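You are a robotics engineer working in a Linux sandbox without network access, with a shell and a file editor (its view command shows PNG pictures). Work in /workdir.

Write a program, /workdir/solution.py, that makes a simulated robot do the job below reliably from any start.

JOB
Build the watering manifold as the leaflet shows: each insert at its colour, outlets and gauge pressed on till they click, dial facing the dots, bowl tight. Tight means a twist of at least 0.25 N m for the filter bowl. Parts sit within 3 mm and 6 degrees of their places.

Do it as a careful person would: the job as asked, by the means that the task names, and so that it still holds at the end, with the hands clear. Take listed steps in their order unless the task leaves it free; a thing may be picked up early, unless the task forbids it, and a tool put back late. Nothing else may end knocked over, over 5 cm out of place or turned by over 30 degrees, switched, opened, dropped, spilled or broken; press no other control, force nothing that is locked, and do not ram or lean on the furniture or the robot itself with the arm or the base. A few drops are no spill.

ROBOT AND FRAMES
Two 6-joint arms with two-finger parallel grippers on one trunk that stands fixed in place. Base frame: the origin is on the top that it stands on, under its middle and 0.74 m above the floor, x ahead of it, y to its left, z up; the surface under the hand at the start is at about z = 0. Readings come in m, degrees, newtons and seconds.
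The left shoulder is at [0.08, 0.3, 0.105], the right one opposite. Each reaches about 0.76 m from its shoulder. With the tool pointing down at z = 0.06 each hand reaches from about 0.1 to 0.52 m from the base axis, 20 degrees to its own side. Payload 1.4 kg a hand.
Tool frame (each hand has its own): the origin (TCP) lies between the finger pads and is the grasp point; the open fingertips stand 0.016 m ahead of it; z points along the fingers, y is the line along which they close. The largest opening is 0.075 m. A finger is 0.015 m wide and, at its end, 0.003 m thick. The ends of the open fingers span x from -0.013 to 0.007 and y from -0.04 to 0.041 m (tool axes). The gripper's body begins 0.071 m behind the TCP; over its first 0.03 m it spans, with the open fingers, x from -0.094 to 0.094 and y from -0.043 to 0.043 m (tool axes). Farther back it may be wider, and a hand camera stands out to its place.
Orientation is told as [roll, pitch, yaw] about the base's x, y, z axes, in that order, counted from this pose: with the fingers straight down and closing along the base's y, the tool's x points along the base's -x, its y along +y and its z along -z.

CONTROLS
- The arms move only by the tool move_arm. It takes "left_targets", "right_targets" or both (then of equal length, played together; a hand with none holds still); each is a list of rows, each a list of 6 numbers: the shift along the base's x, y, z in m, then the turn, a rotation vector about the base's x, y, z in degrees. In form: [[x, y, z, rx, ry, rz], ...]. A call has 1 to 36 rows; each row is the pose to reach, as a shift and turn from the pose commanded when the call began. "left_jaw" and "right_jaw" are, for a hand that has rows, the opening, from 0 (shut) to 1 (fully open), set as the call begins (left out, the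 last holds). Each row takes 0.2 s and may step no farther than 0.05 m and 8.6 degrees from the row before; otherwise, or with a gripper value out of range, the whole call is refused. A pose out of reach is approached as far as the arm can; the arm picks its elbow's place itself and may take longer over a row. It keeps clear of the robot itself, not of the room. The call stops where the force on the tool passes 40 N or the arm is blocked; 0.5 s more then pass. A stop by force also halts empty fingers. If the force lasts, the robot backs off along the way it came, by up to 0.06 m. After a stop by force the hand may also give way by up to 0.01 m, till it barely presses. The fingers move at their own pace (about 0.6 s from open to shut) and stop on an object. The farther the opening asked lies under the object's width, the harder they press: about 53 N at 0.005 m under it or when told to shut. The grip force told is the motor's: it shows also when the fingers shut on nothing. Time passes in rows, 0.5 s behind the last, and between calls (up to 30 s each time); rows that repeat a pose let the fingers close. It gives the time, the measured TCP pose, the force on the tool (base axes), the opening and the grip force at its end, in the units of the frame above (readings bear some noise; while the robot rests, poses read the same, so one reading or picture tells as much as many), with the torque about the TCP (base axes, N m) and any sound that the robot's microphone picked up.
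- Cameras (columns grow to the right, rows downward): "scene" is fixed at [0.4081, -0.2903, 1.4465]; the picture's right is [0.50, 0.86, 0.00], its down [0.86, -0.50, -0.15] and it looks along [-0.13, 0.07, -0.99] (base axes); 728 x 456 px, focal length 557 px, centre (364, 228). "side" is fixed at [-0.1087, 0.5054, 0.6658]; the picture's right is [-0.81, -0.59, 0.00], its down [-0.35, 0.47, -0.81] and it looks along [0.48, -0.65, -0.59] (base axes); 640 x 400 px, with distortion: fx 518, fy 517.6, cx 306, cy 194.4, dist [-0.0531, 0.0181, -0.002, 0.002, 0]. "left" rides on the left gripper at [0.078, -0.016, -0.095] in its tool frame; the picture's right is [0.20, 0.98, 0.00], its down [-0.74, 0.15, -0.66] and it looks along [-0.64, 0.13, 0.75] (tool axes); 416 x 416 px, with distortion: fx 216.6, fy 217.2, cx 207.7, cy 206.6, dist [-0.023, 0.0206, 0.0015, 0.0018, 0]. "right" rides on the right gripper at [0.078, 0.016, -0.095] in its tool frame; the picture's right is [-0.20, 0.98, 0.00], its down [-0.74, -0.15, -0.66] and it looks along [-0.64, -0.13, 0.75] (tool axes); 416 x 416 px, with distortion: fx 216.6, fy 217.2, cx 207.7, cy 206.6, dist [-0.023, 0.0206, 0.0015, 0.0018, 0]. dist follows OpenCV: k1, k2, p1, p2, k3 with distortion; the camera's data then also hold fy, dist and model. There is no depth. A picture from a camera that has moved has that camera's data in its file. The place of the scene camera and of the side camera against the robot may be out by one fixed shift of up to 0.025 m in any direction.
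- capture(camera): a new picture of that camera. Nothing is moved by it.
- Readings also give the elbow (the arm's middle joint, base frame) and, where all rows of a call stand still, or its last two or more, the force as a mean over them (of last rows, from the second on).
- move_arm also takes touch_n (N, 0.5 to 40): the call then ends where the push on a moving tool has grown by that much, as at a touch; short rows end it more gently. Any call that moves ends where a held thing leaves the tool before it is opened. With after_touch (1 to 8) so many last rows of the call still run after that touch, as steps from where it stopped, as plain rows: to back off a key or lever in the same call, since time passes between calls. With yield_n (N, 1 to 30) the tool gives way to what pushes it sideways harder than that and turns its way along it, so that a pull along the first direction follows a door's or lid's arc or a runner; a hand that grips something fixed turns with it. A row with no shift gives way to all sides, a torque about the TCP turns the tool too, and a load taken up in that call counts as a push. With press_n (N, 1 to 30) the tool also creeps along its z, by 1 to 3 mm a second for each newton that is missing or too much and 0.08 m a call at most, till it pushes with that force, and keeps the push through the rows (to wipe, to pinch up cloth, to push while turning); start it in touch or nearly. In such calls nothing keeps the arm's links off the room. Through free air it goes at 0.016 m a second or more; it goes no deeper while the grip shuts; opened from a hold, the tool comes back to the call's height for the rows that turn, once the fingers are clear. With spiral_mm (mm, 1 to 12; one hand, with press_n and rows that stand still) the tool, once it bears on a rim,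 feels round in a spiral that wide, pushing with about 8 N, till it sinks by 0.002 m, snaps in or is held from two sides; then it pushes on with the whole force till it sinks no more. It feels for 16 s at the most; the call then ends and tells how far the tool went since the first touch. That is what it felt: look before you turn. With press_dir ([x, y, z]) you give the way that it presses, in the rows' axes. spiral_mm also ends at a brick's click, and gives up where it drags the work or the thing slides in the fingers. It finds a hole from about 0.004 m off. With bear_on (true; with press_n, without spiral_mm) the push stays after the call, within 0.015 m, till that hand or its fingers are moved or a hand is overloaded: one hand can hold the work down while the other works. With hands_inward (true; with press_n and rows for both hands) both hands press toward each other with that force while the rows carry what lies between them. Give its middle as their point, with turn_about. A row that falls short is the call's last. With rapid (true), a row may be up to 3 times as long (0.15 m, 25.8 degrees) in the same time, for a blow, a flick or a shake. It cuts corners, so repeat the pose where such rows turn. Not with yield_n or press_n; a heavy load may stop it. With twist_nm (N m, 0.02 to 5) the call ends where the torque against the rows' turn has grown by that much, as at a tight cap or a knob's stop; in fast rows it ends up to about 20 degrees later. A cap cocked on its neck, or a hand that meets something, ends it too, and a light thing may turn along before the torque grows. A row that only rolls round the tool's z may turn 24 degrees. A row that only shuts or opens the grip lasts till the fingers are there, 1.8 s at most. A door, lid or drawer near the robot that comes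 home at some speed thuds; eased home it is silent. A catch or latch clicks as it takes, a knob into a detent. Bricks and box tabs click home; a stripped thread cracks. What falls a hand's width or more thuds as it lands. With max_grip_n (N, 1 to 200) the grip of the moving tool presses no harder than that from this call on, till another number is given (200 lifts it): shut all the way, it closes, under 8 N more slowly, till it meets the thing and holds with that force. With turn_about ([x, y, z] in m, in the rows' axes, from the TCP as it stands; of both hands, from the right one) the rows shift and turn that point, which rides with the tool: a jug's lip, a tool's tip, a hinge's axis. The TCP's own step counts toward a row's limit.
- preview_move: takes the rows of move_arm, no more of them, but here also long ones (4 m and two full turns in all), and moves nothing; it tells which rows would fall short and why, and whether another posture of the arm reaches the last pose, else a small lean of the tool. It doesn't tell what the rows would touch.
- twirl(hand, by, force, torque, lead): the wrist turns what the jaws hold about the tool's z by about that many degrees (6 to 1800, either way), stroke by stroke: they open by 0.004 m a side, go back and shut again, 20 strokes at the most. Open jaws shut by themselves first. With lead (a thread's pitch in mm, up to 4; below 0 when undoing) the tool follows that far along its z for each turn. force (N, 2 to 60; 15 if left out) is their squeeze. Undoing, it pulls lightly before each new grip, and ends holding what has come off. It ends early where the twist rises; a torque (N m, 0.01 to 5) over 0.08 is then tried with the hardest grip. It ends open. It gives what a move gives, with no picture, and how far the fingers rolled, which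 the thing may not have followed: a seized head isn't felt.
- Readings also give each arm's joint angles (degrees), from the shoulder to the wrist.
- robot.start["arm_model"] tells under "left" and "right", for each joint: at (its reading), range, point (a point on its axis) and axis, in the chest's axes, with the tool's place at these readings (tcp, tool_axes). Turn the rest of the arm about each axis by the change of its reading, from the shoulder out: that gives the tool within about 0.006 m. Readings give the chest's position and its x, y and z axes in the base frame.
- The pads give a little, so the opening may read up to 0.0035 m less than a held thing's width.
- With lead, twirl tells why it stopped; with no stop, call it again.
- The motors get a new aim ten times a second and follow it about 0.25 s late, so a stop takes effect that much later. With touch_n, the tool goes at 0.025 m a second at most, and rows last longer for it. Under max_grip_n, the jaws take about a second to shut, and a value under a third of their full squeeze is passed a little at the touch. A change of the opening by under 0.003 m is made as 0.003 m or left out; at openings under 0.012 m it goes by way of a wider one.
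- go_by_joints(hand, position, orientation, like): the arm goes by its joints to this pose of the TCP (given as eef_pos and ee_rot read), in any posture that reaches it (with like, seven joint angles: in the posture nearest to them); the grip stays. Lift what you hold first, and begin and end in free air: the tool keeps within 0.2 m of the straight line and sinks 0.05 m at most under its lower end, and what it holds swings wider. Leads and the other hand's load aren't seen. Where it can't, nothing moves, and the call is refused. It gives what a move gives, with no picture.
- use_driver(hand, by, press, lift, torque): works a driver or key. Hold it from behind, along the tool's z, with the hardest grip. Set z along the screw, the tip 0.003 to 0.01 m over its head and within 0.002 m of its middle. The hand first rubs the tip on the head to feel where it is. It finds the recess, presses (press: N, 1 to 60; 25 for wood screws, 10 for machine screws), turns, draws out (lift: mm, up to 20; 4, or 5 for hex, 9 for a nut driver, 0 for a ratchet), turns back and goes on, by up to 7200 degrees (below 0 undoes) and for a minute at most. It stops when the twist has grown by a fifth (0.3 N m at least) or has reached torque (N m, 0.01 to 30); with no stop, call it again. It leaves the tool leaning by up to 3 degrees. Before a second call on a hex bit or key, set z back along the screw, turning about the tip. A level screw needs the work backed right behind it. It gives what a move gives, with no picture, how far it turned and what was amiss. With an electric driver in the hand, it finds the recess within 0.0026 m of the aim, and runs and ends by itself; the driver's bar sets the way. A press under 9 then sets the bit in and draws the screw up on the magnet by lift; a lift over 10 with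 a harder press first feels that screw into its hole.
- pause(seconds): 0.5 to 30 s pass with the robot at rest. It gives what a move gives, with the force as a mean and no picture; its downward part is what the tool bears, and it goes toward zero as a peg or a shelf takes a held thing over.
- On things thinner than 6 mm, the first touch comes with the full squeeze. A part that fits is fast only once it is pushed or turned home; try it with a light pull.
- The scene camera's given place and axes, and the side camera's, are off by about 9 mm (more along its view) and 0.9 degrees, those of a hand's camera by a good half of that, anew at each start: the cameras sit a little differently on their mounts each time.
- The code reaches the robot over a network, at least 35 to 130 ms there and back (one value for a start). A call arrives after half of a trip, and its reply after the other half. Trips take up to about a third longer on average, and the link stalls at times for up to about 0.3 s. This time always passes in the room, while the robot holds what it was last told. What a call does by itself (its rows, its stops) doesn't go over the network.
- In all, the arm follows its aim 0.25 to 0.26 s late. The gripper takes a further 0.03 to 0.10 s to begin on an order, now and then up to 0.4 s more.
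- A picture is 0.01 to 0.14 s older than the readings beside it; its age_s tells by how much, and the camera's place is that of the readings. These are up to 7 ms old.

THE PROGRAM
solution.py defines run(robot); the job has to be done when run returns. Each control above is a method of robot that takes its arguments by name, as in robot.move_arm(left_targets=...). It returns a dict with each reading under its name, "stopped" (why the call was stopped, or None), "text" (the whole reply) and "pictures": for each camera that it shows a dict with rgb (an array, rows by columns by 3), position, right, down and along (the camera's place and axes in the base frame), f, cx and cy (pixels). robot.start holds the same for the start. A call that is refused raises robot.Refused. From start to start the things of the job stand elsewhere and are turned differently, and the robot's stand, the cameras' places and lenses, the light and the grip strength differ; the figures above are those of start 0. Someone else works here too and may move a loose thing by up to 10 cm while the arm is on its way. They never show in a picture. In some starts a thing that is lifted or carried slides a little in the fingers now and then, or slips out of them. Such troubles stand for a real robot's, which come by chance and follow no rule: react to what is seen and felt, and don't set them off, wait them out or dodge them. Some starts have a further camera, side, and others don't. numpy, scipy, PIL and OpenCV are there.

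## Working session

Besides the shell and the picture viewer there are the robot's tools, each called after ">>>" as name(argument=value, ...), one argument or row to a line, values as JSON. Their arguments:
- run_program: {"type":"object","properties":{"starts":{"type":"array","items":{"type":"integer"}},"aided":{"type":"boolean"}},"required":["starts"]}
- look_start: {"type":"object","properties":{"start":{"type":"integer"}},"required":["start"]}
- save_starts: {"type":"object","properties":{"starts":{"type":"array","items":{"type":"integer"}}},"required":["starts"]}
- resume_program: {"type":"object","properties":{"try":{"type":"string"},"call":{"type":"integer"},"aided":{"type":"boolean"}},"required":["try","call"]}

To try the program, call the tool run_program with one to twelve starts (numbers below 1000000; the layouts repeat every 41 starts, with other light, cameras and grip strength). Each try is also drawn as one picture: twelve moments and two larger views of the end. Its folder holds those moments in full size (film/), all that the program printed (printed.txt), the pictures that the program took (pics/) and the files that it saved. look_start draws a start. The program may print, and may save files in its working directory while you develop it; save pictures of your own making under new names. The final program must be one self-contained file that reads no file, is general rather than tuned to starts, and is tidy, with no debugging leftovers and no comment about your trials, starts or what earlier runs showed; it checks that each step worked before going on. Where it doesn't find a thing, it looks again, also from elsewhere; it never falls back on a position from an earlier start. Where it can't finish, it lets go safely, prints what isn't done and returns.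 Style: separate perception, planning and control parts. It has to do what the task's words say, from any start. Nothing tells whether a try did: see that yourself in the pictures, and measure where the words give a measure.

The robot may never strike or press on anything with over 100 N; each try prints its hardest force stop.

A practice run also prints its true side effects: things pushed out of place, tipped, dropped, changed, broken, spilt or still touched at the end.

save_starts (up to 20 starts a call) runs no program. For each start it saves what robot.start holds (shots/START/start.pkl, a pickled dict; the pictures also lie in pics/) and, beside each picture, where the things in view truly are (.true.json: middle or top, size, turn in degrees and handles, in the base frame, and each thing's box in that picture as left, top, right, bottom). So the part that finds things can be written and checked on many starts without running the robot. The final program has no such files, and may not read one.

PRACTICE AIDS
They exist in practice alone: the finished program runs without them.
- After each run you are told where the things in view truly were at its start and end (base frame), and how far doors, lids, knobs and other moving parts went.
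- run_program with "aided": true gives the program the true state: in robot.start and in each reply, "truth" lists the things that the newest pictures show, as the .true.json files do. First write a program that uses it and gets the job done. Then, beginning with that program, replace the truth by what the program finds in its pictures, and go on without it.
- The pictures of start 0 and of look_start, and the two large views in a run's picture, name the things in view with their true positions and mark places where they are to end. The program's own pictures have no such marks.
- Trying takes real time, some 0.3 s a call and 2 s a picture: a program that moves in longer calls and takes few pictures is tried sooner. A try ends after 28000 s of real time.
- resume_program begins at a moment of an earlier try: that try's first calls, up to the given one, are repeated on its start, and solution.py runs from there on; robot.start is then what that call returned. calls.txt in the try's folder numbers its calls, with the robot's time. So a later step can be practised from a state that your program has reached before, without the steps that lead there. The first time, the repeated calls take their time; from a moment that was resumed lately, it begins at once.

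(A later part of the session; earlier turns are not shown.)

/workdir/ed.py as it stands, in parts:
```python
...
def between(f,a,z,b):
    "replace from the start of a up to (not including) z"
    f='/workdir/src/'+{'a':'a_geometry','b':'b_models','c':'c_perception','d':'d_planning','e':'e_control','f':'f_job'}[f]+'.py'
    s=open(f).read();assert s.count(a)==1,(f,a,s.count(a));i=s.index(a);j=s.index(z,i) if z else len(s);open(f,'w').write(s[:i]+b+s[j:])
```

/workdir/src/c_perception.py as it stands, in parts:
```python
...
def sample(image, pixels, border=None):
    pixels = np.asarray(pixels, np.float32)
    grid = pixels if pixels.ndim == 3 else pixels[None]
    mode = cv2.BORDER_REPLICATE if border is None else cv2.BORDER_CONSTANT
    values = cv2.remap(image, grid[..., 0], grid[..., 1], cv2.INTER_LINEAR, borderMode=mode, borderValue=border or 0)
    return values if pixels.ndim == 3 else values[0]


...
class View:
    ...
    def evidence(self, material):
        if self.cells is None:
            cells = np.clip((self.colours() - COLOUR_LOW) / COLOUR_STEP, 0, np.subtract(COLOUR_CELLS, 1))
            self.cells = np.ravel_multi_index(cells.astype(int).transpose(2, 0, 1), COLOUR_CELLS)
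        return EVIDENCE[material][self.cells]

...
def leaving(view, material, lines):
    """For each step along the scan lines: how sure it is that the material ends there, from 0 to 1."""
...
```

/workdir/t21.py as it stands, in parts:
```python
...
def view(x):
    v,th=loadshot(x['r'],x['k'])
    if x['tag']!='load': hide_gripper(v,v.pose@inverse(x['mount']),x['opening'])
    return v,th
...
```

```bash
cd /workdir; cat src/f_job.py
```

```text
# ======================================================================================
# The job
# ======================================================================================

GRIP_FORCE = {"screen": 15, "bowl": 30}
CLICKING = ("outlet", "gauge")
PUSHES = (5, 10, 16, 22, 28, 34)        # N
MOST_BEND = 17.0                        # of a joint in a push; for more, the part is taken again from above
RETRY_OFFSETS = (0, 1.5, -1.5)          # toward the camera's side, for the tries with one grasp
THREAD_PITCH, THREAD_TURNS = 3.0, 3.2
BOWL_HOLD, BOWL_OPENING = inverse(shift(z=48) @ DOWN @ shift(5, 0, 0)), 64
# The bowl is run on with a grip that slips before the thread can suffer, then tightened with firmer ones.
# The twists are readings, which hold some 0.1 N m of the wrist's own friction.
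RUNNING_GRIP, TIGHTENING_GRIPS, SNUG_TWIST, TIGHT_TWIST = 12, (24, 40), 0.24, 0.55


@dataclass
class Load:
    """A part in a hand, with the hold that it had when it was last known for sure."""
    arm: Arm
    kind: str
    grasp: Grasp
    anchor: np.ndarray
    misses: int = 0

    @property
    def part(self):
        return Thing(self.kind, self.arm.tool @ self.grasp.hold)

    @property
    def is_gripped(self):
        return -3.5 < self.arm.opening - self.grasp.width < 4


class Job:
    def __init__(self, robot):
        self.robot = robot
        self.arms = [Arm(robot, "right"), Arm(robot, "left")]
        self.arms[1].reluctance = 2.5
        self.world = None
        self.load = None
        self.begun = None           # the part that was let go last, while it is known to be there
        self.astray = None          # where a part was last known that has gone to some other place

    # ----- Getting about. -----

    def room(self, arm, without=None):
        return room_for(arm, self.arms, self.world, without)

    def hand(self, arm):
        """Points of the hand and of what it holds, with wide margins while the arm isn't calibrated."""
        opening = round(arm.opening)
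        points, margins = hand_points(arm.side, opening, opening)
        if self.load is not None and self.load.arm is arm:
            held = place(self.load.grasp.hold, SHAPES[self.load.kind].points[::4])
            points, margins = np.vstack([points, held]), np.r_[margins, np.ones(len(held))]
        return points, margins + (30 if len(arm.calibration.sightings) < 4 else 0)

    def nearest_arm(self, point):
        return min(self.arms, key=lambda arm: length(point - ARM_BASE[arm.side]) + 60 * arm.reluctance)

    def travel(self, arm, goal):
        """Takes the arm to a posture, once the other one is out of the way."""
        for other in self.arms:
            if other is not arm and length(other.joints - other.waiting) > 5:
                self.park(other)
        arm.find_aim()
        path = plan_route(arm, self.room(arm), goal, self.hand(arm))
        if path is None:
            raise Setback("there is no free way")
        arm.follow([path[0], *path[:-1], *path[-2:]])

    def park(self, arm, swings=None):
        arm.find_aim()
        for swing in swings or ((-55, -20, 20) if arm.side == "right" else (20, 0, -20)):
            path = plan_route(arm, self.room(arm), folded(swing), self.hand(arm))
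            if path is not None:
                arm.follow(path)
                arm.waiting = arm.joints
                return
        raise Setback(f"the {arm.side} arm can't be drawn back")

    # ----- Seeing. -----

    def hide_robot(self, view, arms):
        hide_robot(view, {arm.side: arm.joints + arm.calibration.error(arm.joints) for arm in arms}, 20)

    def survey(self):
        """Takes in the scene camera's picture, with the board as its landmark."""
        picture = self.robot.capture(camera="scene")["pictures"]["scene"]
        view = View(picture, told_camera(picture))
        seen = find_board(view).pose
        if self.world is None:
            self.world = World(flat(*seen[:2, 3], heading(seen[:, 0])))
        view.pose = self.world.board @ inverse(seen) @ view.pose
        self.hide_robot(view, self.arms)
        view.picture = picture  #DBG
        self.world.survey(view)
        shot(view, self.world.things, "survey")  #DBG

    def calibrate(self, arm):
        """Learns how the arm truly stands, from several views of the board."""
        calibration, leading = arm.calibration, arm is self.arms[0]
        for tour in range(3):
            if len(calibration.sightings) >= 6:
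                return
            for posture in calibration_views(arm, self.room(arm), self.world.board, self.hand(arm), tour):
                self.travel(arm, posture)
                view, board = arm.look(), self.world.board
                pivot = view.on_plane([view.centre - (0, 60)], 30)[0]
                doubt = np.interp(len(calibration.sightings), (0, 1, 4), (70, 25, 10))
                fit = sight_board(view, board, self.world.mounted(), pivot, doubt)
                trace("calibrate", posture.round(), fit and (fit.support, fit.share, gap(board, fit.pose, place(inverse(board), pivot))))  #DBG
                if fit is not None:
                    calibration.add(arm.joints, view, fit, place(inverse(board), pivot))
                    self.world.move(calibration.solve(board, leading) @ inverse(board))
        if len(calibration.sightings) < 6:
            arm.reluctance += 5
            raise Setback(f"the {arm.side} hand's camera doesn't find the board")

    def look_at(self, arm, point, **options):
        """A close picture of the point."""
        self.calibrate(arm)
        for posture in itertools.islice(viewpoints(arm, self.room(arm), point, self.hand(arm), **options), 1):
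            self.travel(arm, posture)
            view = arm.look()
            self.hide_robot(view, [other for other in self.arms if other is not arm])
            return view
        raise Unseen("there is no place to look from")

    def search(self, seat):
        """Looks for the seat's part: in the seat, from above, and then from near by all over the bench."""
        start, self.astray = self.world.board[:3, 3] if self.astray is None else self.astray, None
        if length((start - seat.pose(self.world.board)[:3, 3])[:2]) < 25 and start[2] > 0:
            with contextlib.suppress(Setback):
                return self.verify(self.nearest_arm(start), seat)
        self.astray = None
        for swings in (None, (35, 0)):
            self.park(self.arms[0], swings)
            self.park(self.arms[1])
            self.survey()
            if self.world.loose(seat.kind):
                return None
        for point in search_points(self.world, start * (1, 1, 0) + 15 * UP):
            with contextlib.suppress(Setback):
                view = self.look_at(self.nearest_arm(point), point, distances=(230, 280))
                self.world.observe(view, point, 220)
                shot(view, self.world.things, "search_" + seat.kind)  #DBG
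            if self.world.loose(seat.kind):
                return None
        raise Setback("it isn't seen anywhere")

    def choose(self, seat):
        """The arm and the loose part with which the seat is easiest to fill."""
        options = []
        for part in self.world.loose(seat.kind):
            transfer = plan_part(part, seat, self.arms, self.world)
            arm, cost = (transfer.arm, transfer.cost) if transfer else (self.nearest_arm(part.middle), 100)
            options.append((cost, arm, part))
        return min(options, key=lambda option: option[0])[1:]

    def sight_part(self, arm, part, **options):
        """Takes in a close picture of a part and its neighbours. Gives it, and the part as it shows there or None."""
        view, known = self.look_at(arm, part.middle, **options), list(self.world.things)
        self.world.observe(view, part.middle, 170)
        shot(view, self.world.things, "inspect_" + part.kind)  #DBG
        seen = min((thing for thing in self.world.loose(part.kind) if thing not in known),
                   key=lambda thing: length(thing.middle - part.middle), default=None)
        if seen is not None and (part not in self.world.things or length(seen.middle - part.middle) < 40):
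            self.world.forget(part)
            return view, seen
        return view, None

    def inspect(self, arm, part):
        """The part as close pictures show it."""
        seen = None
        with contextlib.suppress(Unseen):
            is_upright_bowl = part.kind == "bowl" and not 45 < lean(part.pose) < 135
            view, seen = self.sight_part(arm, part, slant=35 if is_upright_bowl else 15)
            if seen is None:
                view, seen = self.sight_part(arm, part, slant=30, avoid=view.eye, distances=(210, 260, 330))
            if seen is not None and seen.kind in COLOURS:
                seen = self.sight_part(arm, seen, slant=35, avoid=view.eye)[1] or seen
                cross_check(view, seen)
            if seen is not None and seen.kind == "gauge" and abs(facing(view, seen.pose)) < 0.45:
                seen = self.sight_part(arm, seen, slant=45, axis=seen.pose[:3, 1])[1]
        if seen is None:
            self.world.doubt(part)
            self.astray = part.middle
            raise Setback("it isn't where it was seen")
        return seen

    def check_load(self):
        """Measures how the part sits in the hand; gives the rest of the picture."""
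        load = self.load
        arm, view = load.arm, load.arm.look()
        if not load.is_gripped:
            raise Setback("it has slipped")
        fit = sight_load(view, load.kind, arm.tool, load.anchor)
        hold = inverse(arm.tool) @ fit.pose
        slide = gap(load.anchor, hold, SHAPES[load.kind].middle)
        trace("load", slide, fit.support, fit.share, arm.opening)  #DBG
        shot(view, [Thing(load.kind, fit.pose)], "load")  #DBG
        if fit.share > 0.35:
            load.grasp.hold = hold
            if length(slide * (1, 1, 1, 0.5, 0.5, 0.5)) > 4:
                load.anchor = hold
        return view.without(load.part.points)

    def sight_seat(self, view, seat, board):
        """The board as a picture near the seat shows it."""
        fit = sight_board(view, board, self.world.mounted(), place(board, (seat.x, 0, 50)), 2.5)
        trace("sight", fit and (fit.support, fit.share, gap(board, fit.pose, (seat.x, 0, 50))))  #DBG
        return fit.pose if fit else board

    def views_of(self, arm, part):
        """Pictures of a part in its seat that are slanted enough to tell its height, as many as are asked for."""
        view = arm.look()
        sight = view.eye - part.middle
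        if part.kind != "gauge" and length(sight) < 200 and unit(sight)[2] < np.cos(22 * RAD):
            yield view
        for _ in range(2):
            view = self.look_at(arm, part.middle, slant=50, avoid=view.eye, axis=self.world.board[:3, 1])
            yield view

    def verify(self, arm, seat, part=None):
        """Measures how a part stands in its seat."""
        self.world.forget(part)
        part, self.begun = Thing(seat.kind, seat.pose(self.world.board), seat.kind in PEGS), None
        self.world.things.append(part)
        try:
            for view in self.views_of(arm, part):
                board = self.sight_seat(view.without(part.points), seat, self.world.board)
                fit = sight_seated(view, seat.kind, seat.pose(board))
                trace("verify", seat.name, gap(seat.pose(np.eye(4)), inverse(board) @ fit.pose), fit.support, fit.share, truth_near(fit.pose))  #DBG
                shot(view, [Thing(part.kind, fit.pose, part.kind in PEGS)], "verify")  #DBG
                if fit.share > 0.4:
                    part.pose, self.begun = self.world.board @ inverse(board) @ fit.pose, part
                    if seat.is_filled(self.world.board, part.pose):
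                        break
        finally:
            if self.begun is None:
                self.world.forget(part)
                self.astray = part.middle
        if self.begun is None:
            raise Setback("it isn't seen in its place")

    # ----- Handling. -----

    def pick(self, part, transfer):
        """Closes the hand on a part."""
        arm, grasp = transfer.arm, transfer.grasp
        self.calibrate(arm)
        arm.grip(grasp.opening + 20)
        self.travel(arm, arm.joints_for(shift(z=25) @ transfer.pick))
        view = arm.look()
        fit = sight_placed(view, part)
        trace("pregrasp", gap(part.pose, fit.pose, part.shape.middle), fit.support, fit.share)  #DBG
        shot(view, [Thing(part.kind, fit.pose, part.sunk)], "pregrasp")  #DBG
        if fit.share < 0.35 or fit.support < 20:
            self.astray = part.middle if part.middle[2] > BODY_TOP else None
            raise Setback("it isn't where it was seen")
        goal = fit.pose @ inverse(part.pose) @ transfer.pick
        part.pose = fit.pose
        arm.line(shift(z=16) @ goal, jaw=grasp.opening)
        arm.settle(shift(z=16) @ goal, 1.2, (0, 0, 10), 3)
        arm.line(goal, 8)
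        arm.settle(goal, 1.0, (0, 0, 10), 3)
        miss = gap(goal, arm.tool)  #DBG
        hold = between_fingers(inverse(arm.tool) @ goal @ grasp.hold, grasp.hold)
        arm.grip(0, GRIP_FORCE.get(part.kind, 200))
        trace("gripped", arm.opening, miss, arm.force)  #DBG
        load = Load(arm, part.kind, Grasp(hold, grasp.width, grasp.opening), hold)
        if not load.is_gripped:
            arm.grip(grasp.opening)
            raise Setback("the fingers didn't get hold of it")
        self.world.forget(part)
        self.load = load

    def release(self):
        """Opens the hand and lifts it off the part, which is given back."""
        arm, part = self.load.arm, self.load.part
        arm.grip(self.load.grasp.opening)
        self.load = None
        self.world.things.append(part)
        arm.line(shift(z=25) @ arm.tool)
        return part

    def carry(self, transfer):
        """Takes the part in the hand to just over where the transfer puts it. Gives its pose there."""
        self.travel(transfer.arm, transfer.arm.joints_for(shift(z=transfer.station.rise) @ transfer.put))
        return transfer.put @ self.load.grasp.hold

    def set_down(self, pose):
        """Lowers the part to the pose and lets go."""
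        self.check_load()
        arm, hold = self.load.arm, self.load.grasp.hold
        tool = pose @ inverse(hold)
        arm.line(shift(z=6) @ tool)
        arm.settle(shift(z=6) @ tool, 1.2, place(hold, SHAPES[self.load.kind].middle), 2)
        arm.descend([shift(z=z) @ tool for z in (3, 0, -2, -4, -6, -8)])
        arm.relax()
        trace("set down", gap(pose, self.load.part.pose), arm.force)  #DBG
        self.begun = self.release()
        self.begun.pose = pose

    def enter(self, seat, spin):
        """Brings the part over its seat by eye and lowers it in. Gives the board as the hand sees it."""
        load, arm, board = self.load, self.load.arm, self.world.board

        def tool_at(height):
            tool = over_seat(seat, board, load.grasp.hold, arm.calibration.mount, spin, height)
            return shift(*RETRY_OFFSETS[load.misses % len(RETRY_OFFSETS)] * np.cross(tool[:3, 1], -UP)) @ tool

        for rise, tries in ((8, 0), (3, 4), (3, 4)):
            board = self.sight_seat(self.check_load(), seat, board)
            goal = tool_at(seat.clear + rise)
            if length(gap(arm.tool, goal)[:3]) > 3:
                arm.line(goal)
            arm.settle(goal, 0.7, load.grasp.hold[:3, 3], tries)
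        trace("aligned", gap(goal, arm.tool, load.grasp.hold[:3, 3]))  #DBG
        load.misses += 1
        arm.follow([arm.joints_for(tool_at(height)) for height in (seat.clear + 1, seat.clear - 1.5)])
        if seat.kind != "ring":
            arm.descend([tool_at(height) for height in np.arange(seat.clear - 3, seat.home - 6, -2.0)])
        trace("lowered", self.off_seat(seat, board), arm.force)  #DBG
        return board

    def off_seat(self, seat, board):
        """How far the foot of the part in the hand is from home, along the board's axes."""
        return place(inverse(seat.pose(board)), self.load.part.pose[:3, 3])

    def press_home(self, seat, board):
        """Pushes harder step by step, till the part is home, has plainly missed, or the wrist can't bear more."""
        arm, foot = self.load.arm, self.load.grasp.hold[:3, 3]
        with contextlib.suppress(Setback):
            for force in np.unique(np.minimum(PUSHES, MOST_BEND / np.abs(arm.bending(foot)).max())):
                if seat.kind in CLICKING and arm.clicks:
                    break
                arm.push(force, foot)
                height = seat.home + self.off_seat(seat, board)[2]
                trace("push", force, self.off_seat(seat, board), lean(self.load.part.pose), arm.force)  #DBG
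                if force > 15 and height > seat.clear - force / 7:
                    break
                if force > 20 and height < seat.home + 2 and seat.kind not in CLICKING:
                    break
        arm.push(0, foot)
        seat.fast = seat.fast or seat.kind not in CLICKING or arm.clicks > 0

    def screw_down(self, seat, board):
        """Turns the bowl on, stroke by stroke. True once it is tight."""
        arm, height = self.load.arm, seat.entered
        spin = heading((inverse(board) @ arm.tool @ BOWL_HOLD)[:, 0])

        def tool_at(angle, sunk=0.0):
            return seat.pose(board, height - sunk) @ turn(2, angle) @ inverse(BOWL_HOLD)

        def turn_to(angle, gripping=True):
            angles = np.linspace(spin, angle, int(abs(angle - spin) / 7) + 2)[1:]
            sunk = (1 + THREAD_PITCH * (first - angles) / 360) * gripping
            arm.follow([arm.joints_for(tool_at(*step)) for step in zip(angles, sunk)])
            trace("  turn", angle, arm.twist, arm.opening, arm.reply[arm.side + "_grasp_force"], arm.force)  #DBG
            return angle

        hand = hand_points(arm.side, self.load.grasp.width, BOWL_OPENING)
        first, last = stroke_ends(arm, self.room(arm), hand, tool_at, spin)
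        self.load.grasp.opening, turned = BOWL_OPENING, 0.0
        arm.grip(BOWL_OPENING)
        arm.line(tool_at(spin))
        while first - last > 40 and turned < 360 * (THREAD_TURNS + 2):
            arm.grip(BOWL_OPENING)
            spin = turn_to(first, gripping=False)
            arm.settle(tool_at(first), 0.8)
            arm.grip(0, RUNNING_GRIP)
            while spin > last + 20 and (spin == first or arm.twist < SNUG_TWIST):
                spin = turn_to(max(spin - 40, last + 18))
            for force in TIGHTENING_GRIPS if arm.twist >= SNUG_TWIST else ():
                arm.grip(0, force)
                for _ in range(6):
                    spin = turn_to(spin - 1.5)
                    if arm.twist > TIGHT_TWIST:
                        arm.relax()
                        return True
            turned += first - spin
        return False

    def fasten(self, seat, board):
        """Makes the part in the hand fast in its seat, lets go of it and looks at it."""
        arm = self.load.arm
        if seat.kind in (*COLOURS, *CLICKING):
            self.press_home(seat, board)
        else:
            arm.relax()
        if seat.kind != "ring" and not arm.clicks:
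            board = self.sight_seat(self.check_load(), seat, board)
            trace("fastened", self.off_seat(seat, board))  #DBG
            if seat.home + self.off_seat(seat, board)[2] > min(seat.clear - 4, seat.entered + 14):
                raise Setback("it doesn't go in")
        if seat.kind == "bowl":
            seat.fast = self.screw_down(seat, board)
        self.verify(arm, seat, self.release())

    def deliver(self, seat):
        """Takes the part in the hand to its seat, or to where it can be taken again in a better way."""
        load = self.load
        regrasp = load.misses >= len(RETRY_OFFSETS)
        transfer = plan_part(load.part, seat, self.arms, self.world, (load.arm, load.grasp), regrasp)
        if transfer is None:
            raise Setback("there is no place for it")
        trace("deliver", transfer.cost, transfer.chain)  #DBG
        pose = self.carry(transfer)
        if transfer.station.seat is None:
            self.set_down(pose)
        else:
            seat.fast, load.arm.clicks = seat.kind in ("ring", "screen"), 0
            self.fasten(seat, self.enter(seat, heading((inverse(self.world.board) @ pose)[:, 0])))

    def fetch(self, seat):
        """Picks up a part for the seat. One that stands in the seat already is made fast instead."""
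        known = self.begun is not None and self.begun.kind == seat.kind
        part = self.begun if known else self.inspect(*self.choose(seat))
        transfer, self.begun = plan_part(part, seat, self.arms, self.world), None
        if transfer is None:
            raise Setback("the hand can't get at it")
        trace("fetch", part.middle, lean(part.pose), transfer.cost, transfer.chain, transfer.grasp.hold[:3, 3], transfer.grasp.opening)  #DBG
        self.pick(part, transfer)
        if seat.holds(self.world.board, part.pose) and transfer.station.seat is not None:
            transfer.arm.clicks = 0
            self.fasten(seat, self.world.board)
        else:
            transfer.arm.line(shift(z=25) @ transfer.arm.tool, 6)
            self.check_load()

    def advance(self, seat):
        """Takes one step toward filling the seat. True once it is filled."""
        if self.load is not None:
            self.deliver(seat)
        elif self.astray is not None or not self.world.loose(seat.kind):
            self.search(seat)
        else:
            self.fetch(seat)
        part = self.begun
        if part is None or part.kind != seat.kind or not seat.fast or not seat.is_filled(self.world.board, part.pose):
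            return False
        part.pose, part.mounted, self.begun = seat.pose(self.world.board), True, None
        return True

    def recover(self):
        """Gets the hands clear after a setback, and finds out whether the part is still held."""
        for arm in self.arms:
            if length(arm.joints - arm.waiting) > 5:
                with contextlib.suppress(Setback):
                    arm.follow([raised(arm, arm.joints, self.hand(arm), min(arm.tool[2, 3] + 15, 150))])
        if self.load is not None and self.load.arm.opening < 2:
            self.load, self.astray = None, self.load.part.middle

    def put_away(self):
        """Puts down a part that is still in a hand."""
        for _ in range(3):
            if self.load is not None:
                transfer = plan_put_down(self.load.part, self.arms, self.world, (self.load.arm, self.load.grasp))
                try:
                    if transfer is not None:
                        self.set_down(self.carry(transfer))
                except Setback:
                    self.recover()

    # ----- The whole job. -----

    def fill(self, seat):
        """True once the seat is filled."""
        trace("=====", seat.name)  #DBG
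        setbacks = []
        for _ in range(30):
            try:
                if self.advance(seat):
                    return True
            except Setback as setback:
                print(f"{seat.name}: {setback}")
                trace("SETBACK", setback)  #DBG
                self.recover()
                setbacks.append(str(setback))
                if len(setbacks) > 3 and len(set(setbacks[-4:])) == 1 and self.load is None or len(setbacks) > 10:
                    break
        self.put_away()
        return False

    def prepare(self):
        self.survey()
        self.park(self.arms[1])
        self.calibrate(self.arms[0])
        self.park(self.arms[0])
        self.survey()

    def build(self, steps):
        """Fills the seats step by step, and strikes each off. Within a step, one that fails gets another turn."""
        self.prepare()
        for seats in steps:
            for seat in seats * 2:
                if seat in seats and self.load is None and self.fill(seat):
                    seats.remove(seat)
                    checkpoint(self, seat)  #DBG
            if seats:
                return

    def withdraw(self):
        self.put_away()
        for arm in self.arms:
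            with contextlib.suppress(Setback):
                self.park(arm)


def run(robot):
    job, steps = Job(robot), leaflet_steps()
    try:
        job.build(steps)
    except Setback as setback:
        print(f"Stopped: {setback}")
    job.withdraw()
    left = [seat.name for seats in steps for seat in seats]
    print("Not done: " + ", ".join(left) if left else "The manifold is built.")
```

```bash
cd /workdir; cat t21.py; cat x0.py xa.py d2.py build.py o.sh ed.py; cat t15.py t8.py
```

```text
# gauge fits: share and error against truth
from d2 import *
import sol,sys
D=pickle.load(open('gauge.pkl','rb'));rs=np.random.default_rng(0)
def view(x):
    v,th=loadshot(x['r'],x['k'])
    if x['tag']!='load': hide_gripper(v,v.pose@inverse(x['mount']),x['opening'])
    return v,th
def one(x):
    v,th=view(x);t=x['g'][0];rs=np.random.default_rng(x['k']);true=x['c'] is not None and length(t.middle-x['c'])<9
    P=nudged(t.pose,np.r_[rs.normal(size=3)*(1,1,.4),0,0,rs.normal()*1.5],t.middle)
    if x['tag']=='load': tool=v.pose@inverse(x['mount']);f=sight_load(v,'gauge',tool,inverse(tool)@P)
    else: f=sight_placed(v,Thing('gauge',P,t.sunk))
    e=place(f.pose,(0,0,34.5))-x['c'] if true else np.zeros(3)
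    return (x['tag'][:4],'flat' if abs(t.pose[2,1])>.7 else 'up',true,f.share,length(e),x['r'],x['k'],e)
if __name__=='__main__':
    from multiprocessing import Pool
    S=[x for x in D if x['g'] and 'search' not in x['tag'] and not(x['r']=='26:2' and x['k']>126)];R=Pool(2).map(one,S)
    for key in sorted({r[:3] for r in R}):
        A=np.array([r[3:5] for r in R if r[:3]==key]);print(key,len(A),'share',np.percentile(A[:,0],[0,10,50,100]),'err',np.percentile(A[:,1],[50,90,100]))
    if len(sys.argv)>1:
        for r in R:
            if r[2] and (r[3]<.45 or r[4]>4) or not r[2] and r[3]>.33: print(*r[:3],'%.2f'%r[3],*r[5:])
import sys,pickle,os,time,sol,copy
np.set_printoptions(precision=1,suppress=True,linewidth=190)
class Spy:
    def __init__(s,r): s.r=r;s.start=r.start;s.Refused=r.Refused;s.log=[];s.n=0;s.t=0;s.truth=r.start.get('truth')
    def __getattr__(s,name):
        f=getattr(s.r,name)
        def g(**kw):
            out=f(**kw);s.n+=1;s.t=out.get('t',s.t)
            s.log.append((name,kw,{k:v for k,v in out.items() if k not in('pictures',)}))
            if out.get('truth'): s.truth=out['truth']
            ex={k:v for k,v in out.items() if not k.startswith(('stopped in','left_','right_','chest','right joints','left joints')) and k not in('text','truth','pictures','t','taken','stops so far') and v is not None}
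            if ex: print('    #',s.n,name,ex)
            return out
        return g
PIC=[0];SPY=[None]
def tidy(a):
    if isinstance(a,(tuple,list)): return '('+' '.join(map(tidy,a))+')'
    return '%.3g'%a if isinstance(a,float) else str(a)
def trace(*a): print('%d/%.0fs'%(SPY[0].n,SPY[0].t),*map(tidy,a))
def shot(v,things,tag):
    PIC[0]+=1;name='p%03d_%s'%(PIC[0],tag)
    cv2.imwrite(name+'.jpg',overlay(v,[(t.shape,t.pose) for t in things if v.in_front(t.points).all()],1.5 if v.size[0]<500 else 1.3))
    pickle.dump((v.picture,v.pose,things,SPY[0].truth,SPY[0].n),open(name+'.pkl','wb'))
def truth_near(pose):
    return [(t['name'].split()[-1],np.array(t['centre'])*1000,t['tilt'],t['yaw']) for t in SPY[0].truth or [] if length(np.array(t['centre'][:2])*1000-pose[:2,3]-(12,-1))<30]
sol.truth_near=truth_near;sol.trace=trace;sol.shot=shot
def save(job,tag):
    state=dict(world=copy.copy(job.world),arms=[{k:v for k,v in a.__dict__.items() if k not in('robot','reply')} for a in job.arms],n=SPY[0].n,load=job.load and (job.arms.index(job.load.arm),job.load.kind,job.load.grasp,job.load.anchor))
    pickle.dump(state,open('state_%s.pkl'%tag,'wb'));print('saved',tag,SPY[0].n)
sol.checkpoint=lambda job,seat:save(job,seat.name.replace(' at the','').replace(' ','_'))
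def restore(robot,path):
    S=pickle.load(open('/workdir/runs/'+path,'rb'));job=Job.__new__(Job);job.begun=None;job.astray=None;job.robot=robot;job.world=S['world'];job.arms=[]
    for d in S['arms']: a=Arm.__new__(Arm);a.clicks=0;a.adrift=False;a.__dict__.update(d);a.robot=robot;a.reply={};job.arms.append(a)
    job.load=S['load'] and Load(job.arms[S['load'][0]],*S['load'][1:]);SPY[0].n=S['n'];return job
def run(robot):
    sys.stdout=open('out.txt','w',1);robot=SPY[0]=Spy(robot)
    try: main(robot)
    except Exception:
        import traceback;print(traceback.format_exc())
    print('END',robot.n,robot.t,time.process_time());pickle.dump(robot.log,open('calls.pkl','wb'))
def main(robot):
    prep=Job.prepare
    def p(job): prep(job);save(job,'prep');print([(t.kind,t.middle.round().tolist()) for t in job.world.things])
    Job.prepare=p
    sol.run(robot)
import pickle,json,time,cv2,numpy as np
from sol import *
from mont import mont
np.set_printoptions(precision=2,suppress=True,linewidth=170)
def gam(im,g=.7): return (255*(np.clip(im,0,255)/255.)**g).astype(np.uint8)
def start(k): return pickle.load(open(f'shots/{k}/start.pkl','rb'))
def truth(k): return json.load(open(f'shots/{k}/pics/000_scene.true.json'))['things']
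KIND={'barbed outlet':'outlet','filter screen':'screen','seal ring':'ring','filter bowl':'bowl','pressure gauge':'gauge','insert strip':'strip','tool case':'case','ring rest':'rest','coiled garden hose':'hose',**{c+' flow insert':c for c in COLOURS}}
def overlay(view,items,sc=2,box=None,col=(255,0,255)):
    x0,y0,x1,y1=box or (0,0,*view.size)
    src=gam(view.rgb[...,::-1]*(.75+.25*view.open[...,None]))
    im=cv2.warpAffine(src,np.array([[sc,0,-x0*sc+(sc-1)/2],[0,sc,-y0*sc+(sc-1)/2]],float),(int((x1-x0)*sc),int((y1-y0)*sc)),flags=cv2.INTER_CUBIC)
    for shape,pose in items:
        for p in visible_pieces(shape,pose,view.eye):
            u=(view.project(place(pose,p.points))-[x0,y0]+.5)*sc-.5
            h=cv2.convexHull(np.clip(u,-3000,3000).astype(np.float32))[:,0];h=np.vstack([h,h[:1]])
            run=np.r_[0,np.cumsum(length(np.diff(h,axis=0)))];s=np.arange(0,min(run[-1],8000),5)
            for a,b in zip(np.interp(s,run,h[:,0]),np.interp(s,run,h[:,1])):
                if 0<=a<im.shape[1]-1 and 0<=b<im.shape[0]-1: im[int(round(b)),int(round(a))]=col
    return im
def crop(view,shape,pose,px=240,items=(),minr=14):
    u=view.project(place(pose,shape.points));c=(u.min(0)+u.max(0))/2;r=max((u.max(0)-u.min(0)).max()*.75,minr)
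    im=overlay(view,[(shape,pose),*items],px/(2*r),(c[0]-r,c[1]-r,c[0]+r,c[1]+r));return cv2.resize(im,(px,px))
def caps(run,cam=None):
    L=pickle.load(open(f'runs/{run}/log.pkl','rb'))
    return [(t[2],r['pictures'][t[1]]) for t,r in L if t[0]=='cap' and cam in(None,t[1])]
def told(r,side):
    P=shift(*np.array(r[side+'_eef_pos'])*1000);P[:3,:3]=Rotation.from_euler('xyz',r[side+'_ee_rot'],degrees=True).as_matrix();return P@DOWN
def resting(kind,x,y,yaw,how,z=0):
    S=SHAPES[kind]
    if how=='up': return flat(x,y,yaw,z)
    r=np.abs(S.points[:,1]).max()
    return flat(x,y,yaw,r)@turn(1,90)@turn(2,how if not isinstance(how,str) else 0)@shift(z=-S.middle[2])
def plot(x,y,t,sc=60,w=300,h=200,line=False,c=None):
    im=np.full((h,w,3),255,np.uint8);x0,x1=np.min(x),np.max(x)+1e-9
    for k in(-1,0,1):cv2.line(im,(0,int(h/2-k*sc)),(w,int(h/2-k*sc)),(180,180,180))
    for yy,col in zip(np.atleast_2d(y),[(200,0,0),(0,0,220),(0,150,0)]):
        P=np.c_[10+(w-20)*(np.array(x)-x0)/(x1-x0),h/2-sc*np.array(yy)].astype(np.int32)
        for p in P: cv2.circle(im,tuple(map(int,p)),2,col,-1)
        if line: cv2.polylines(im,[P],False,col)
    cv2.putText(im,t+' %.1f..%.1f'%(x0,x1),(3,12),0,.4,(0,0,0));cv2.rectangle(im,(0,0),(w-1,h-1),(0,0,0));return im
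def robot_hide(v,S,margin=5):
    for side in('left','right'):
        q=solve_joints(side,told_tool(S,side));hide_arm(v,side,q,margin)
import glob
def rundir(r): return glob.glob('/workdir/runs/%03d_start%s'%(int(str(r).split(':')[0]),(str(r).split(':')+['*'])[1]))[0]
def loadshot(r,k):
    f=glob.glob(rundir(r)+'/p%03d_*.pkl'%int(k))[0];p,pose,things,tr,n=pickle.load(open(f,'rb'));v=View(p,pose);v.name=f.split('/')[-1][:-4];v.n=n;v.truth=tr;return v,things
def drawn(v,things,sc,box=None):
    im=overlay(v,[],sc,box);x0,y0=box[:2] if box else(0,0);o=im.copy()
    for t in things:
        if not v.in_front(t.points).all(): continue
        for p in visible_pieces(t.shape,t.pose,v.eye):
            u=(v.project(place(t.pose,p.points))-[x0,y0]+.5)*sc-.5
            cv2.polylines(o,[(cv2.convexHull(np.clip(u,-3000,3000).astype(np.float32))*16).astype(np.int32)],True,(255,0,255),1,cv2.LINE_AA,4)
    return cv2.addWeighted(im,.5,o,.5,0)
def zoom(v,things,px=380,kind=None):
    t=things[0] if len(things)==1 else min([t for t in things if t.kind in PARTS and v.in_front(t.middle)[0]],key=lambda t:length(v.project(t.middle)-v.centre+(0,70))+1000*(t.kind not in v.name))
    u=v.project(t.points);c=(u.min(0)+u.max(0))/2;r=max((u.max(0)-u.min(0)).max()*.85,30)
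    return cv2.resize(drawn(v,things,px/(2*r),(c[0]-r,c[1]-r,c[0]+r,c[1]+r)),(px,px))
def offline(path):
    import copy
    S=pickle.load(open('/workdir/runs/'+path,'rb'));job=Job.__new__(Job);job.robot=None;job.world=S['world'];job.arms=[]
    for d in S['arms']: a=Arm.__new__(Arm);a.__dict__.update(d);a.robot=None;a.reply={};job.arms.append(a)
    job.load=S['load'] and Load(job.arms[S['load'][0]],*S['load'][1:]);return job
import glob,sys,os
def source(final=False):
    s=''.join(open(f).read() for f in sorted(glob.glob('/workdir/src/*.py')))
    if final: s=''.join(l for l in s.splitlines(True) if not l.rstrip().endswith('#DBG'))
    return s.replace('#MAT\n',open('/workdir/materials.txt').read())
HOOKS='''
def trace(*a): pass
def shot(*a): pass
def truth_near(*a): pass
def checkpoint(*a): pass
'''
if __name__=='__main__':
    open('/workdir/sol.py','w').write(source()+HOOKS)
    if len(sys.argv)>1:
        open('/workdir/solution.py','w').write(source(True) if sys.argv[1]=='final' else "import sys\nsys.path.insert(0,'/workdir')\nfrom d2 import *\n"+''.join(open('/workdir/'+f).read() for f in sys.argv[1:]))
#!/bin/bash
# o.sh run start [from-call] [to-call] : compact log ; V=1 for all lines
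f=$(ls -d runs/$(printf %03d $1)_start$2)/out.txt
awk -v a=${3:-0} -v b=${4:-99999} '{split($1,x,"/"); if ($1 ~ /^[0-9]+\//) n=x[1]+0; if (n>=a && n<=b) print}' $f | { if [ -z "$V" ]; then grep -v -e calibrate -e refine -e ' sight ' -e ' load ' -e ribs -e '^saved' -e "^\[(" -e aligned -e 'push [15]0\? ' ; else cat; fi; } | sed -e 's/  */ /g' -e 's/\[ /[/g' -e 's/ \]/]/g' -e 's/-0\. /0 /g' -e 's/\. / /g'| cut -c1-${W:-170}
def sub(f,a,b,n=1):
    f='/workdir/src/'+{'a':'a_geometry','b':'b_models','c':'c_perception','d':'d_planning','e':'e_control','f':'f_job'}[f]+'.py'
    s=open(f).read();assert a in s,(f,a);assert n==0 or s.count(a)==1,('ambiguous',a);open(f,'w').write(s.replace(a,b))
def between(f,a,z,b):
    "replace from the start of a up to (not including) z"
    f='/workdir/src/'+{'a':'a_geometry','b':'b_models','c':'c_perception','d':'d_planning','e':'e_control','f':'f_job'}[f]+'.py'
    s=open(f).read();assert s.count(a)==1,(f,a,s.count(a));i=s.index(a);j=s.index(z,i) if z else len(s);open(f,'w').write(s[:i]+b+s[j:])
# re-run observe on saved inspect shots (world = the saved things, as a stand-in)
from d2 import *
import sol,sys
LOG=[];sol.trace=lambda *a:LOG.append(' '.join('%.3g'%x if isinstance(x,float) else str(x) for x in a))
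def redo(r,k,verbose=True,recall=False):
    v,th=loadshot(r,k);kind=v.name.split('_')[-1]
    mount=nudged(np.eye(4),np.zeros(6));L=pickle.load(open(rundir(r)+'/calls.pkl','rb'))
    job=offline(rundir(r).split('/')[-1]+'/state_prep.pkl');arm=job.arms[0]
    hide_gripper(v,v.pose@inverse(arm.calibration.mount),L[v.n-2][2]['right_opening']*1000)
    w=World(th[0].pose);w.things=[t for t in th if recall or t.kind!=kind or t.mounted]
    for t in w.things: t.__dict__.setdefault('share',0)
    c=v.on_plane([v.centre+(6,-78)],18)[0];LOG.clear();t0=time.time();w.observe(v,c,170)
    if verbose: print(r,v.name,'%.1fs'%(time.time()-t0));[print(l) for l in LOG if kind in l or (kind,l.split()[0]) in(('gauge','dial'),('bowl','ribs'))]
    print('   ->',[(t.middle.round(),round(lean(t.pose)),t.pose[2,1].round(1),round(t.share,2)) for t in w.loose(kind)],[(np.array(t['centre'])*1000,t['tilt']) for t in v.truth if KIND.get(t['name'])==kind and length(np.array(t['centre'])[:2]*1000-c[:2])<80])
    return v,w
if __name__=='__main__':
    for a in sys.argv[1:]: redo(*a.split('/'))
from d2 import *
import os,sys
def scene_world(k,cam='scene'):
    S=start(k);p=S['pictures'][cam];v=View(p,told_camera(p));b=find_board(v).pose;board=flat(*b[:2,3],heading(b[:,0]));v.pose=board@inverse(b)@v.pose
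    hide_robot(v,{s:solve_joints(s,told_tool(S,s)) for s in('left','right')},20)
    w=World(board);w.survey(v);return v,w
def one(k):
        t0=time.time();v,w=scene_world(k);known=w.things;T=[t for t in truth(k) if KIND.get(t['name']) in PARTS];P=[t for t in known if t.kind in PARTS]
        off=np.median([t.middle-np.array(u['centre'])*1000 for t in P for u in T if KIND[u['name']]==t.kind and t.kind!='outlet'],0);off[2]=0;msg='';used=set()
        for u in T:
            c=np.array(u['centre'])*1000+off;m=[t for t in P if t.kind==KIND[u['name']] and length((t.middle-c)[:2])<22]
            if not m: msg+=' -'+KIND[u['name']];continue
            t=m[0];used.add(t)
            if abs(t.middle[2]-c[2])>4 or abs(lean(t.pose)-u['tilt'])>20: msg+=' ~%s(%d/%d)'%(t.kind,lean(t.pose),u['tilt'])
        for t in P:
            if t not in used: msg+=' FALSE %s'%(t.kind)
        print(k,'%.1fs'%(time.time()-t0),*['no '+x for x in('leaflet','case','hose','strip','holder') if x not in[t.kind for t in known]],msg,flush=True)
        cv2.imwrite(f'v/s{k}.png',overlay(v,[(t.shape,t.pose) for t in known],1.1,col=(255,0,255)));return w
if __name__=='__main__':
    from multiprocessing import Pool
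    pickle.dump(Pool(2).map(one,range(41),1),open('worlds.pkl','wb'))
```

```bash
cd /workdir; cat > /tmp/e.py <<'E'
from ed import *
between('c','def leaving(view','def shape_edges','''def leaving(view, material, lines):
    """For each step along the scan lines: how sure it is that the material ends there, from 0 to 1."""
    if material in ("mirror", "steel"):
        return 0.8
    inward = np.pad(sample(view.evidence(material), lines), ((0, 0), (2, 2)), "edge")
    return np.clip((inward[:, :-8] - inward[:, 8:]) / 2, 0, 1)


''')
E
PYTHONPATH=. python3 /tmp/e.py; python3 build.py; time python3 t21.py v; time python3 t8.py
```

```text
('insp', 'flat', np.False_) 4 share [0.42 0.43 0.45 0.55] err [0. 0. 0.]
('insp', 'flat', np.True_) 24 share [0.41 0.6  0.67 0.82] err [2.89 4.24 6.67]
('insp', 'up', np.False_) 19 share [0.19 0.2  0.33 0.6 ] err [0. 0. 0.]
('insp', 'up', np.True_) 5 share [0.51 0.51 0.64 0.76] err [2.79 3.51 3.75]
('load', 'flat', np.True_) 28 share [0.53 0.59 0.71 0.85] err [2.87 4.74 8.12]
('load', 'up', np.True_) 58 share [0.37 0.44 0.52 0.82] err [ 3.05  7.26 11.5 ]
('preg', 'flat', np.False_) 4 share [0.44 0.44 0.49 0.53] err [0. 0. 0.]
('preg', 'flat', np.True_) 19 share [0.5  0.53 0.66 0.88] err [3.28 6.07 7.81]
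('preg', 'up', np.False_) 3 share [0.16 0.16 0.16 0.47] err [0. 0. 0.]
('preg', 'up', np.True_) 12 share [0.25 0.28 0.64 0.76] err [2.79 4.19 4.34]
('veri', 'up', np.False_) 6 share [0.11 0.17 0.24 0.34] err [0. 0. 0.]
('veri', 'up', np.True_) 15 share [0.6  0.63 0.7  0.79] err [2.19 3.08 3.75]
insp up False 0.34 26:1 143 [0. 0. 0.]
insp up False 0.34 26:1 144 [0. 0. 0.]
insp up False 0.34 26:1 145 [0. 0. 0.]
insp up False 0.33 26:1 147 [0. 0. 0.]
insp up False 0.34 26:1 150 [0. 0. 0.]
insp up False 0.35 26:1 153 [0. 0. 0.]
insp up False 0.34 26:1 156 [0. 0. 0.]
insp up False 0.34 26:1 158 [0. 0. 0.]
insp flat True 0.67 27:14 12 [-1.11 -0.13 -6.57]
insp flat True 0.41 27:15 10 [1.48 2.87 0.67]
insp flat True 0.68 27:40 9 [-2.39  4.99 -2.89]
insp flat True 0.63 28:1 141 [-2.46  3.69 -0.47]
load flat True 0.74 28:13 168 [-3.49  2.28  0.16]
preg flat True 0.67 28:13 169 [-1.23  3.86  1.59]
load flat True 0.58 28:13 170 [-2.28  3.86  1.17]
load flat True 0.64 28:16 125 [ 1.37 -4.76  0.31]
preg up True 0.27 28:16 129 [-0.71 -3.12  0.63]
load up True 0.62 28:16 133 [-3.49 -1.    3.11]
insp flat False 0.45 28:16 139 [0. 0. 0.]
preg flat False 0.44 28:16 140 [0. 0. 0.]
insp flat False 0.45 28:16 141 [0. 0. 0.]
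preg flat False 0.45 28:16 142 [0. 0. 0.]
insp flat False 0.55 28:16 143 [0. 0. 0.]
preg flat False 0.53 28:16 144 [0. 0. 0.]
insp flat False 0.42 28:16 145 [0. 0. 0.]
preg flat False 0.52 28:16 146 [0. 0. 0.]
load flat True 0.74 28:16 148 [ 2.8  -2.18 -5.93]
preg up True 0.25 28:16 152 [-0.37 -1.84  1.13]
load up True 0.65 28:16 156 [-3.17 -0.55  2.98]
preg flat True 0.71 28:19 114 [ 2.8   5.5  -1.92]
preg up True 0.44 28:2 154 [1.23 0.48 0.78]
load up True 0.44 28:2 155 [ 2.62 -5.09 -1.23]
load up True 0.41 28:2 157 [0.01 1.34 2.57]
load up True 0.37 28:2 158 [1.31 3.01 1.65]
preg flat True 0.53 28:23 130 [ 3.29 -0.47 -2.94]
load flat True 0.63 28:23 131 [ 4.12  0.92 -0.74]
load up True 0.44 28:23 135 [1.25 0.82 1.52]
load up True 0.45 28:23 137 [2.27 0.72 1.  ]
preg up True 0.39 28:25 132 [-0.58 -1.73  1.28]
preg up True 0.67 28:25 135 [-3.73 -0.96  2.01]
veri up False 0.34 28:25 140 [0. 0. 0.]
load flat True 0.59 28:25 144 [ 0.57 -4.73  6.57]
preg flat True 0.65 28:31 114 [-4.98  1.44  2.96]
load up True 0.42 28:31 124 [-1.96  1.82  1.  ]
load up True 0.42 28:31 125 [-2.71  0.26  1.1 ]
load up True 0.45 28:31 127 [-2.32  0.32  1.8 ]
load up True 0.43 28:31 128 [-2.04  1.31  0.76]
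insp up False 0.60 28:8 122 [0. 0. 0.]
preg up True 0.74 28:8 124 [-3.62 -0.01  2.24]
load up True 0.73 28:8 125 [-3.83 -1.44  5.  ]
load up True 0.76 28:8 126 [-3.66  2.11  2.77]
load up True 0.56 28:8 127 [-5.13  4.18  3.05]
load up True 0.46 28:8 128 [-2.61  3.21  4.16]
load up True 0.51 28:8 129 [-3.35  3.67  4.01]
load up True 0.52 28:8 130 [-2.85  6.59 -1.3 ]
load up True 0.53 28:8 131 [-3.67  2.54  1.85]
load up True 0.47 28:8 132 [-3.12  7.24  2.06]
load up True 0.45 28:8 133 [-4.15  6.33  3.54]
load up True 0.52 28:8 134 [-2.24  6.31  3.16]
load up True 0.51 28:8 135 [-3.04  5.97  2.76]
load up True 0.62 28:8 136 [-3.18  3.61  2.4 ]
load up True 0.58 28:8 137 [-3.78  3.55  1.48]
load up True 0.50 28:8 138 [-7.55  8.66 -0.61]
preg up False 0.47 28:8 139 [0. 0. 0.]
preg flat True 0.57 28:8 144 [-4.45  4.45  4.62]
load up True 0.68 28:8 149 [-4.2  -0.98  0.17]
load up True 0.47 28:8 152 [-4.43  0.36 -0.62]
1 2.5s  -outlet
0 2.8s no strip  -blue -yellow -white -screen -gauge
3 2.4s  -outlet -outlet
2 2.9s  -outlet -outlet
4 2.9s  -outlet
5 2.6s  -outlet -outlet -outlet ~gauge(90/0)
7 2.4s  -outlet
6 2.6s  -outlet
9 2.5s  ~white(0/90) -outlet -outlet -outlet -outlet
8 3.1s  -outlet -outlet -outlet -outlet ~gauge(90/0)
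11 2.6s  -outlet -outlet -outlet
10 3.2s  -outlet -outlet
12 2.6s  -outlet
13 3.2s  -outlet ~gauge(90/101)
14 2.4s 
15 2.2s  -outlet
16 2.8s  -outlet -outlet
17 2.4s 
18 2.4s  -outlet -outlet -outlet -outlet
19 2.6s  -screen -outlet
20 2.7s  -outlet -outlet -outlet -gauge FALSE outlet
21 2.5s  -outlet -outlet -outlet
22 2.3s  -white -outlet -outlet FALSE white
23 2.9s  ~yellow(0/90) ~gauge(90/100)
24 2.9s 
25 2.4s  -outlet
26 3.0s  -outlet ~gauge(90/0)
27 2.7s  -yellow -green -screen -gauge
29 2.6s  -outlet -outlet
28 2.7s  ~red(0/0) -outlet
31 2.5s  -outlet
30 2.5s  -screen -outlet -outlet -outlet FALSE outlet FALSE outlet FALSE outlet
32 2.4s 
33 2.4s  -outlet -outlet
34 2.5s  -outlet
35 2.6s  -outlet
37 2.2s  -white -outlet FALSE white
36 2.8s  ~white(0/36) -outlet -outlet
38 2.5s  -outlet -outlet
39 2.5s  -outlet -outlet
40 2.2s 
real	0m14.230s
user	0m26.868s
sys	0m0.453s

real	0m57.337s
user	1m48.303s
sys	0m1.301s
```

```bash
cd /workdir; cat m3.py; ./o.sh 28 0 | tail -40; ls runs/028_start0 | grep -a jpg | tail -40 | tr '\n' ' '
```

```text
# m3.py run:start/k[f] ... : mixed shots
import sys
from d2 import *
ims=[];names=[];n=len(sys.argv)-1;cols=min(n,4);px=390 if n>2 else 640
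for a in sys.argv[1:]:
    r,k=a.split('/');v,th=loadshot(r,k.rstrip('f'));im=drawn(v,th,px/v.size[1]) if k[-1]=='f' else zoom(v,th,px)
    ims.append(im[:,(im.shape[1]-px)//2:][:,:px] if n>2 else im);names.append(a+' '+v.name[5:])
mont(ims,'v/a.png',cols,1,names)
1044/1531s SETBACK it isn't seen anywhere
gauge: it isn't where it was seen
1058/1566s SETBACK it isn't where it was seen
gauge: it isn't where it was seen
1071/1592s SETBACK it isn't where it was seen
1093/1628s dial -0.942 0.020080501
1103/1649s dial -0.516 0.006777406
1103/1649s dial -0.8 0.006147911
gauge: it isn't seen anywhere
1151/1754s SETBACK it isn't seen anywhere
1188/1827s dial -0.512 0.007275233
gauge: it isn't seen anywhere
1229/1909s SETBACK it isn't seen anywhere
1264/1978s dial -0.511 0.007372894
1264/1978s dial -0.797 0.006056544
gauge: it isn't seen anywhere
1303/2057s SETBACK it isn't seen anywhere
1340/2128s dial -0.518 0.007366609
1340/2128s dial -0.798 0.0069344114
gauge: it isn't seen anywhere
1381/2210s SETBACK it isn't seen anywhere
1382/2213s ===== gauge
1419/2282s dial -0.513 0.0058257477
1419/2282s dial -0.797 0.0066301795
gauge: it isn't seen anywhere
1461/2365s SETBACK it isn't seen anywhere
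1497/2435s dial -0.516 0.0055910954
1497/2435s dial -0.8 0.0056266044
gauge: it isn't seen anywhere
1538/2516s SETBACK it isn't seen anywhere
1575/2588s dial -0.518 0.0064043663
gauge: it isn't seen anywhere
1616/2669s SETBACK it isn't seen anywhere
1636/2712s dial -0.829 0.005480488
1646/2728s dial -0.8 0.0060320646
1652/2738s dial -0.516 0.0065821037
gauge: it isn't seen anywhere
1696/2823s SETBACK it isn't seen anywhere
Not done: gauge
END 1699 2834.2 320.470403974
p337_search_gauge.jpg p338_search_gauge.jpg p339_search_gauge.jpg p340_search_gauge.jpg p341_search_gauge.jpg p342_search_gauge.jpg p343_search_gauge.jpg p344_search_gauge.jpg p345_search_gauge.jpg p346_search_gauge.jpg p347_search_gauge.jpg p348_search_gauge.jpg p349_search_gauge.jpg p350_search_gauge.jpg p351_search_gauge.jpg p352_search_gauge.jpg p353_search_gauge.jpg p354_survey.jpg p355_survey.jpg p356_search_gauge.jpg p357_search_gauge.jpg p358_search_gauge.jpg p359_search_gauge.jpg p360_search_gauge.jpg p361_search_gauge.jpg p362_search_gauge.jpg p363_search_gauge.jpg p364_search_gauge.jpg p365_search_gauge.jpg p366_search_gauge.jpg p367_search_gauge.jpg p368_search_gauge.jpg p369_search_gauge.jpg p370_search_gauge.jpg p371_search_gauge.jpg p372_search_gauge.jpg p373_search_gauge.jpg p374_search_gauge.jpg p375_search_gauge.jpg p376_search_gauge.jpg 
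```

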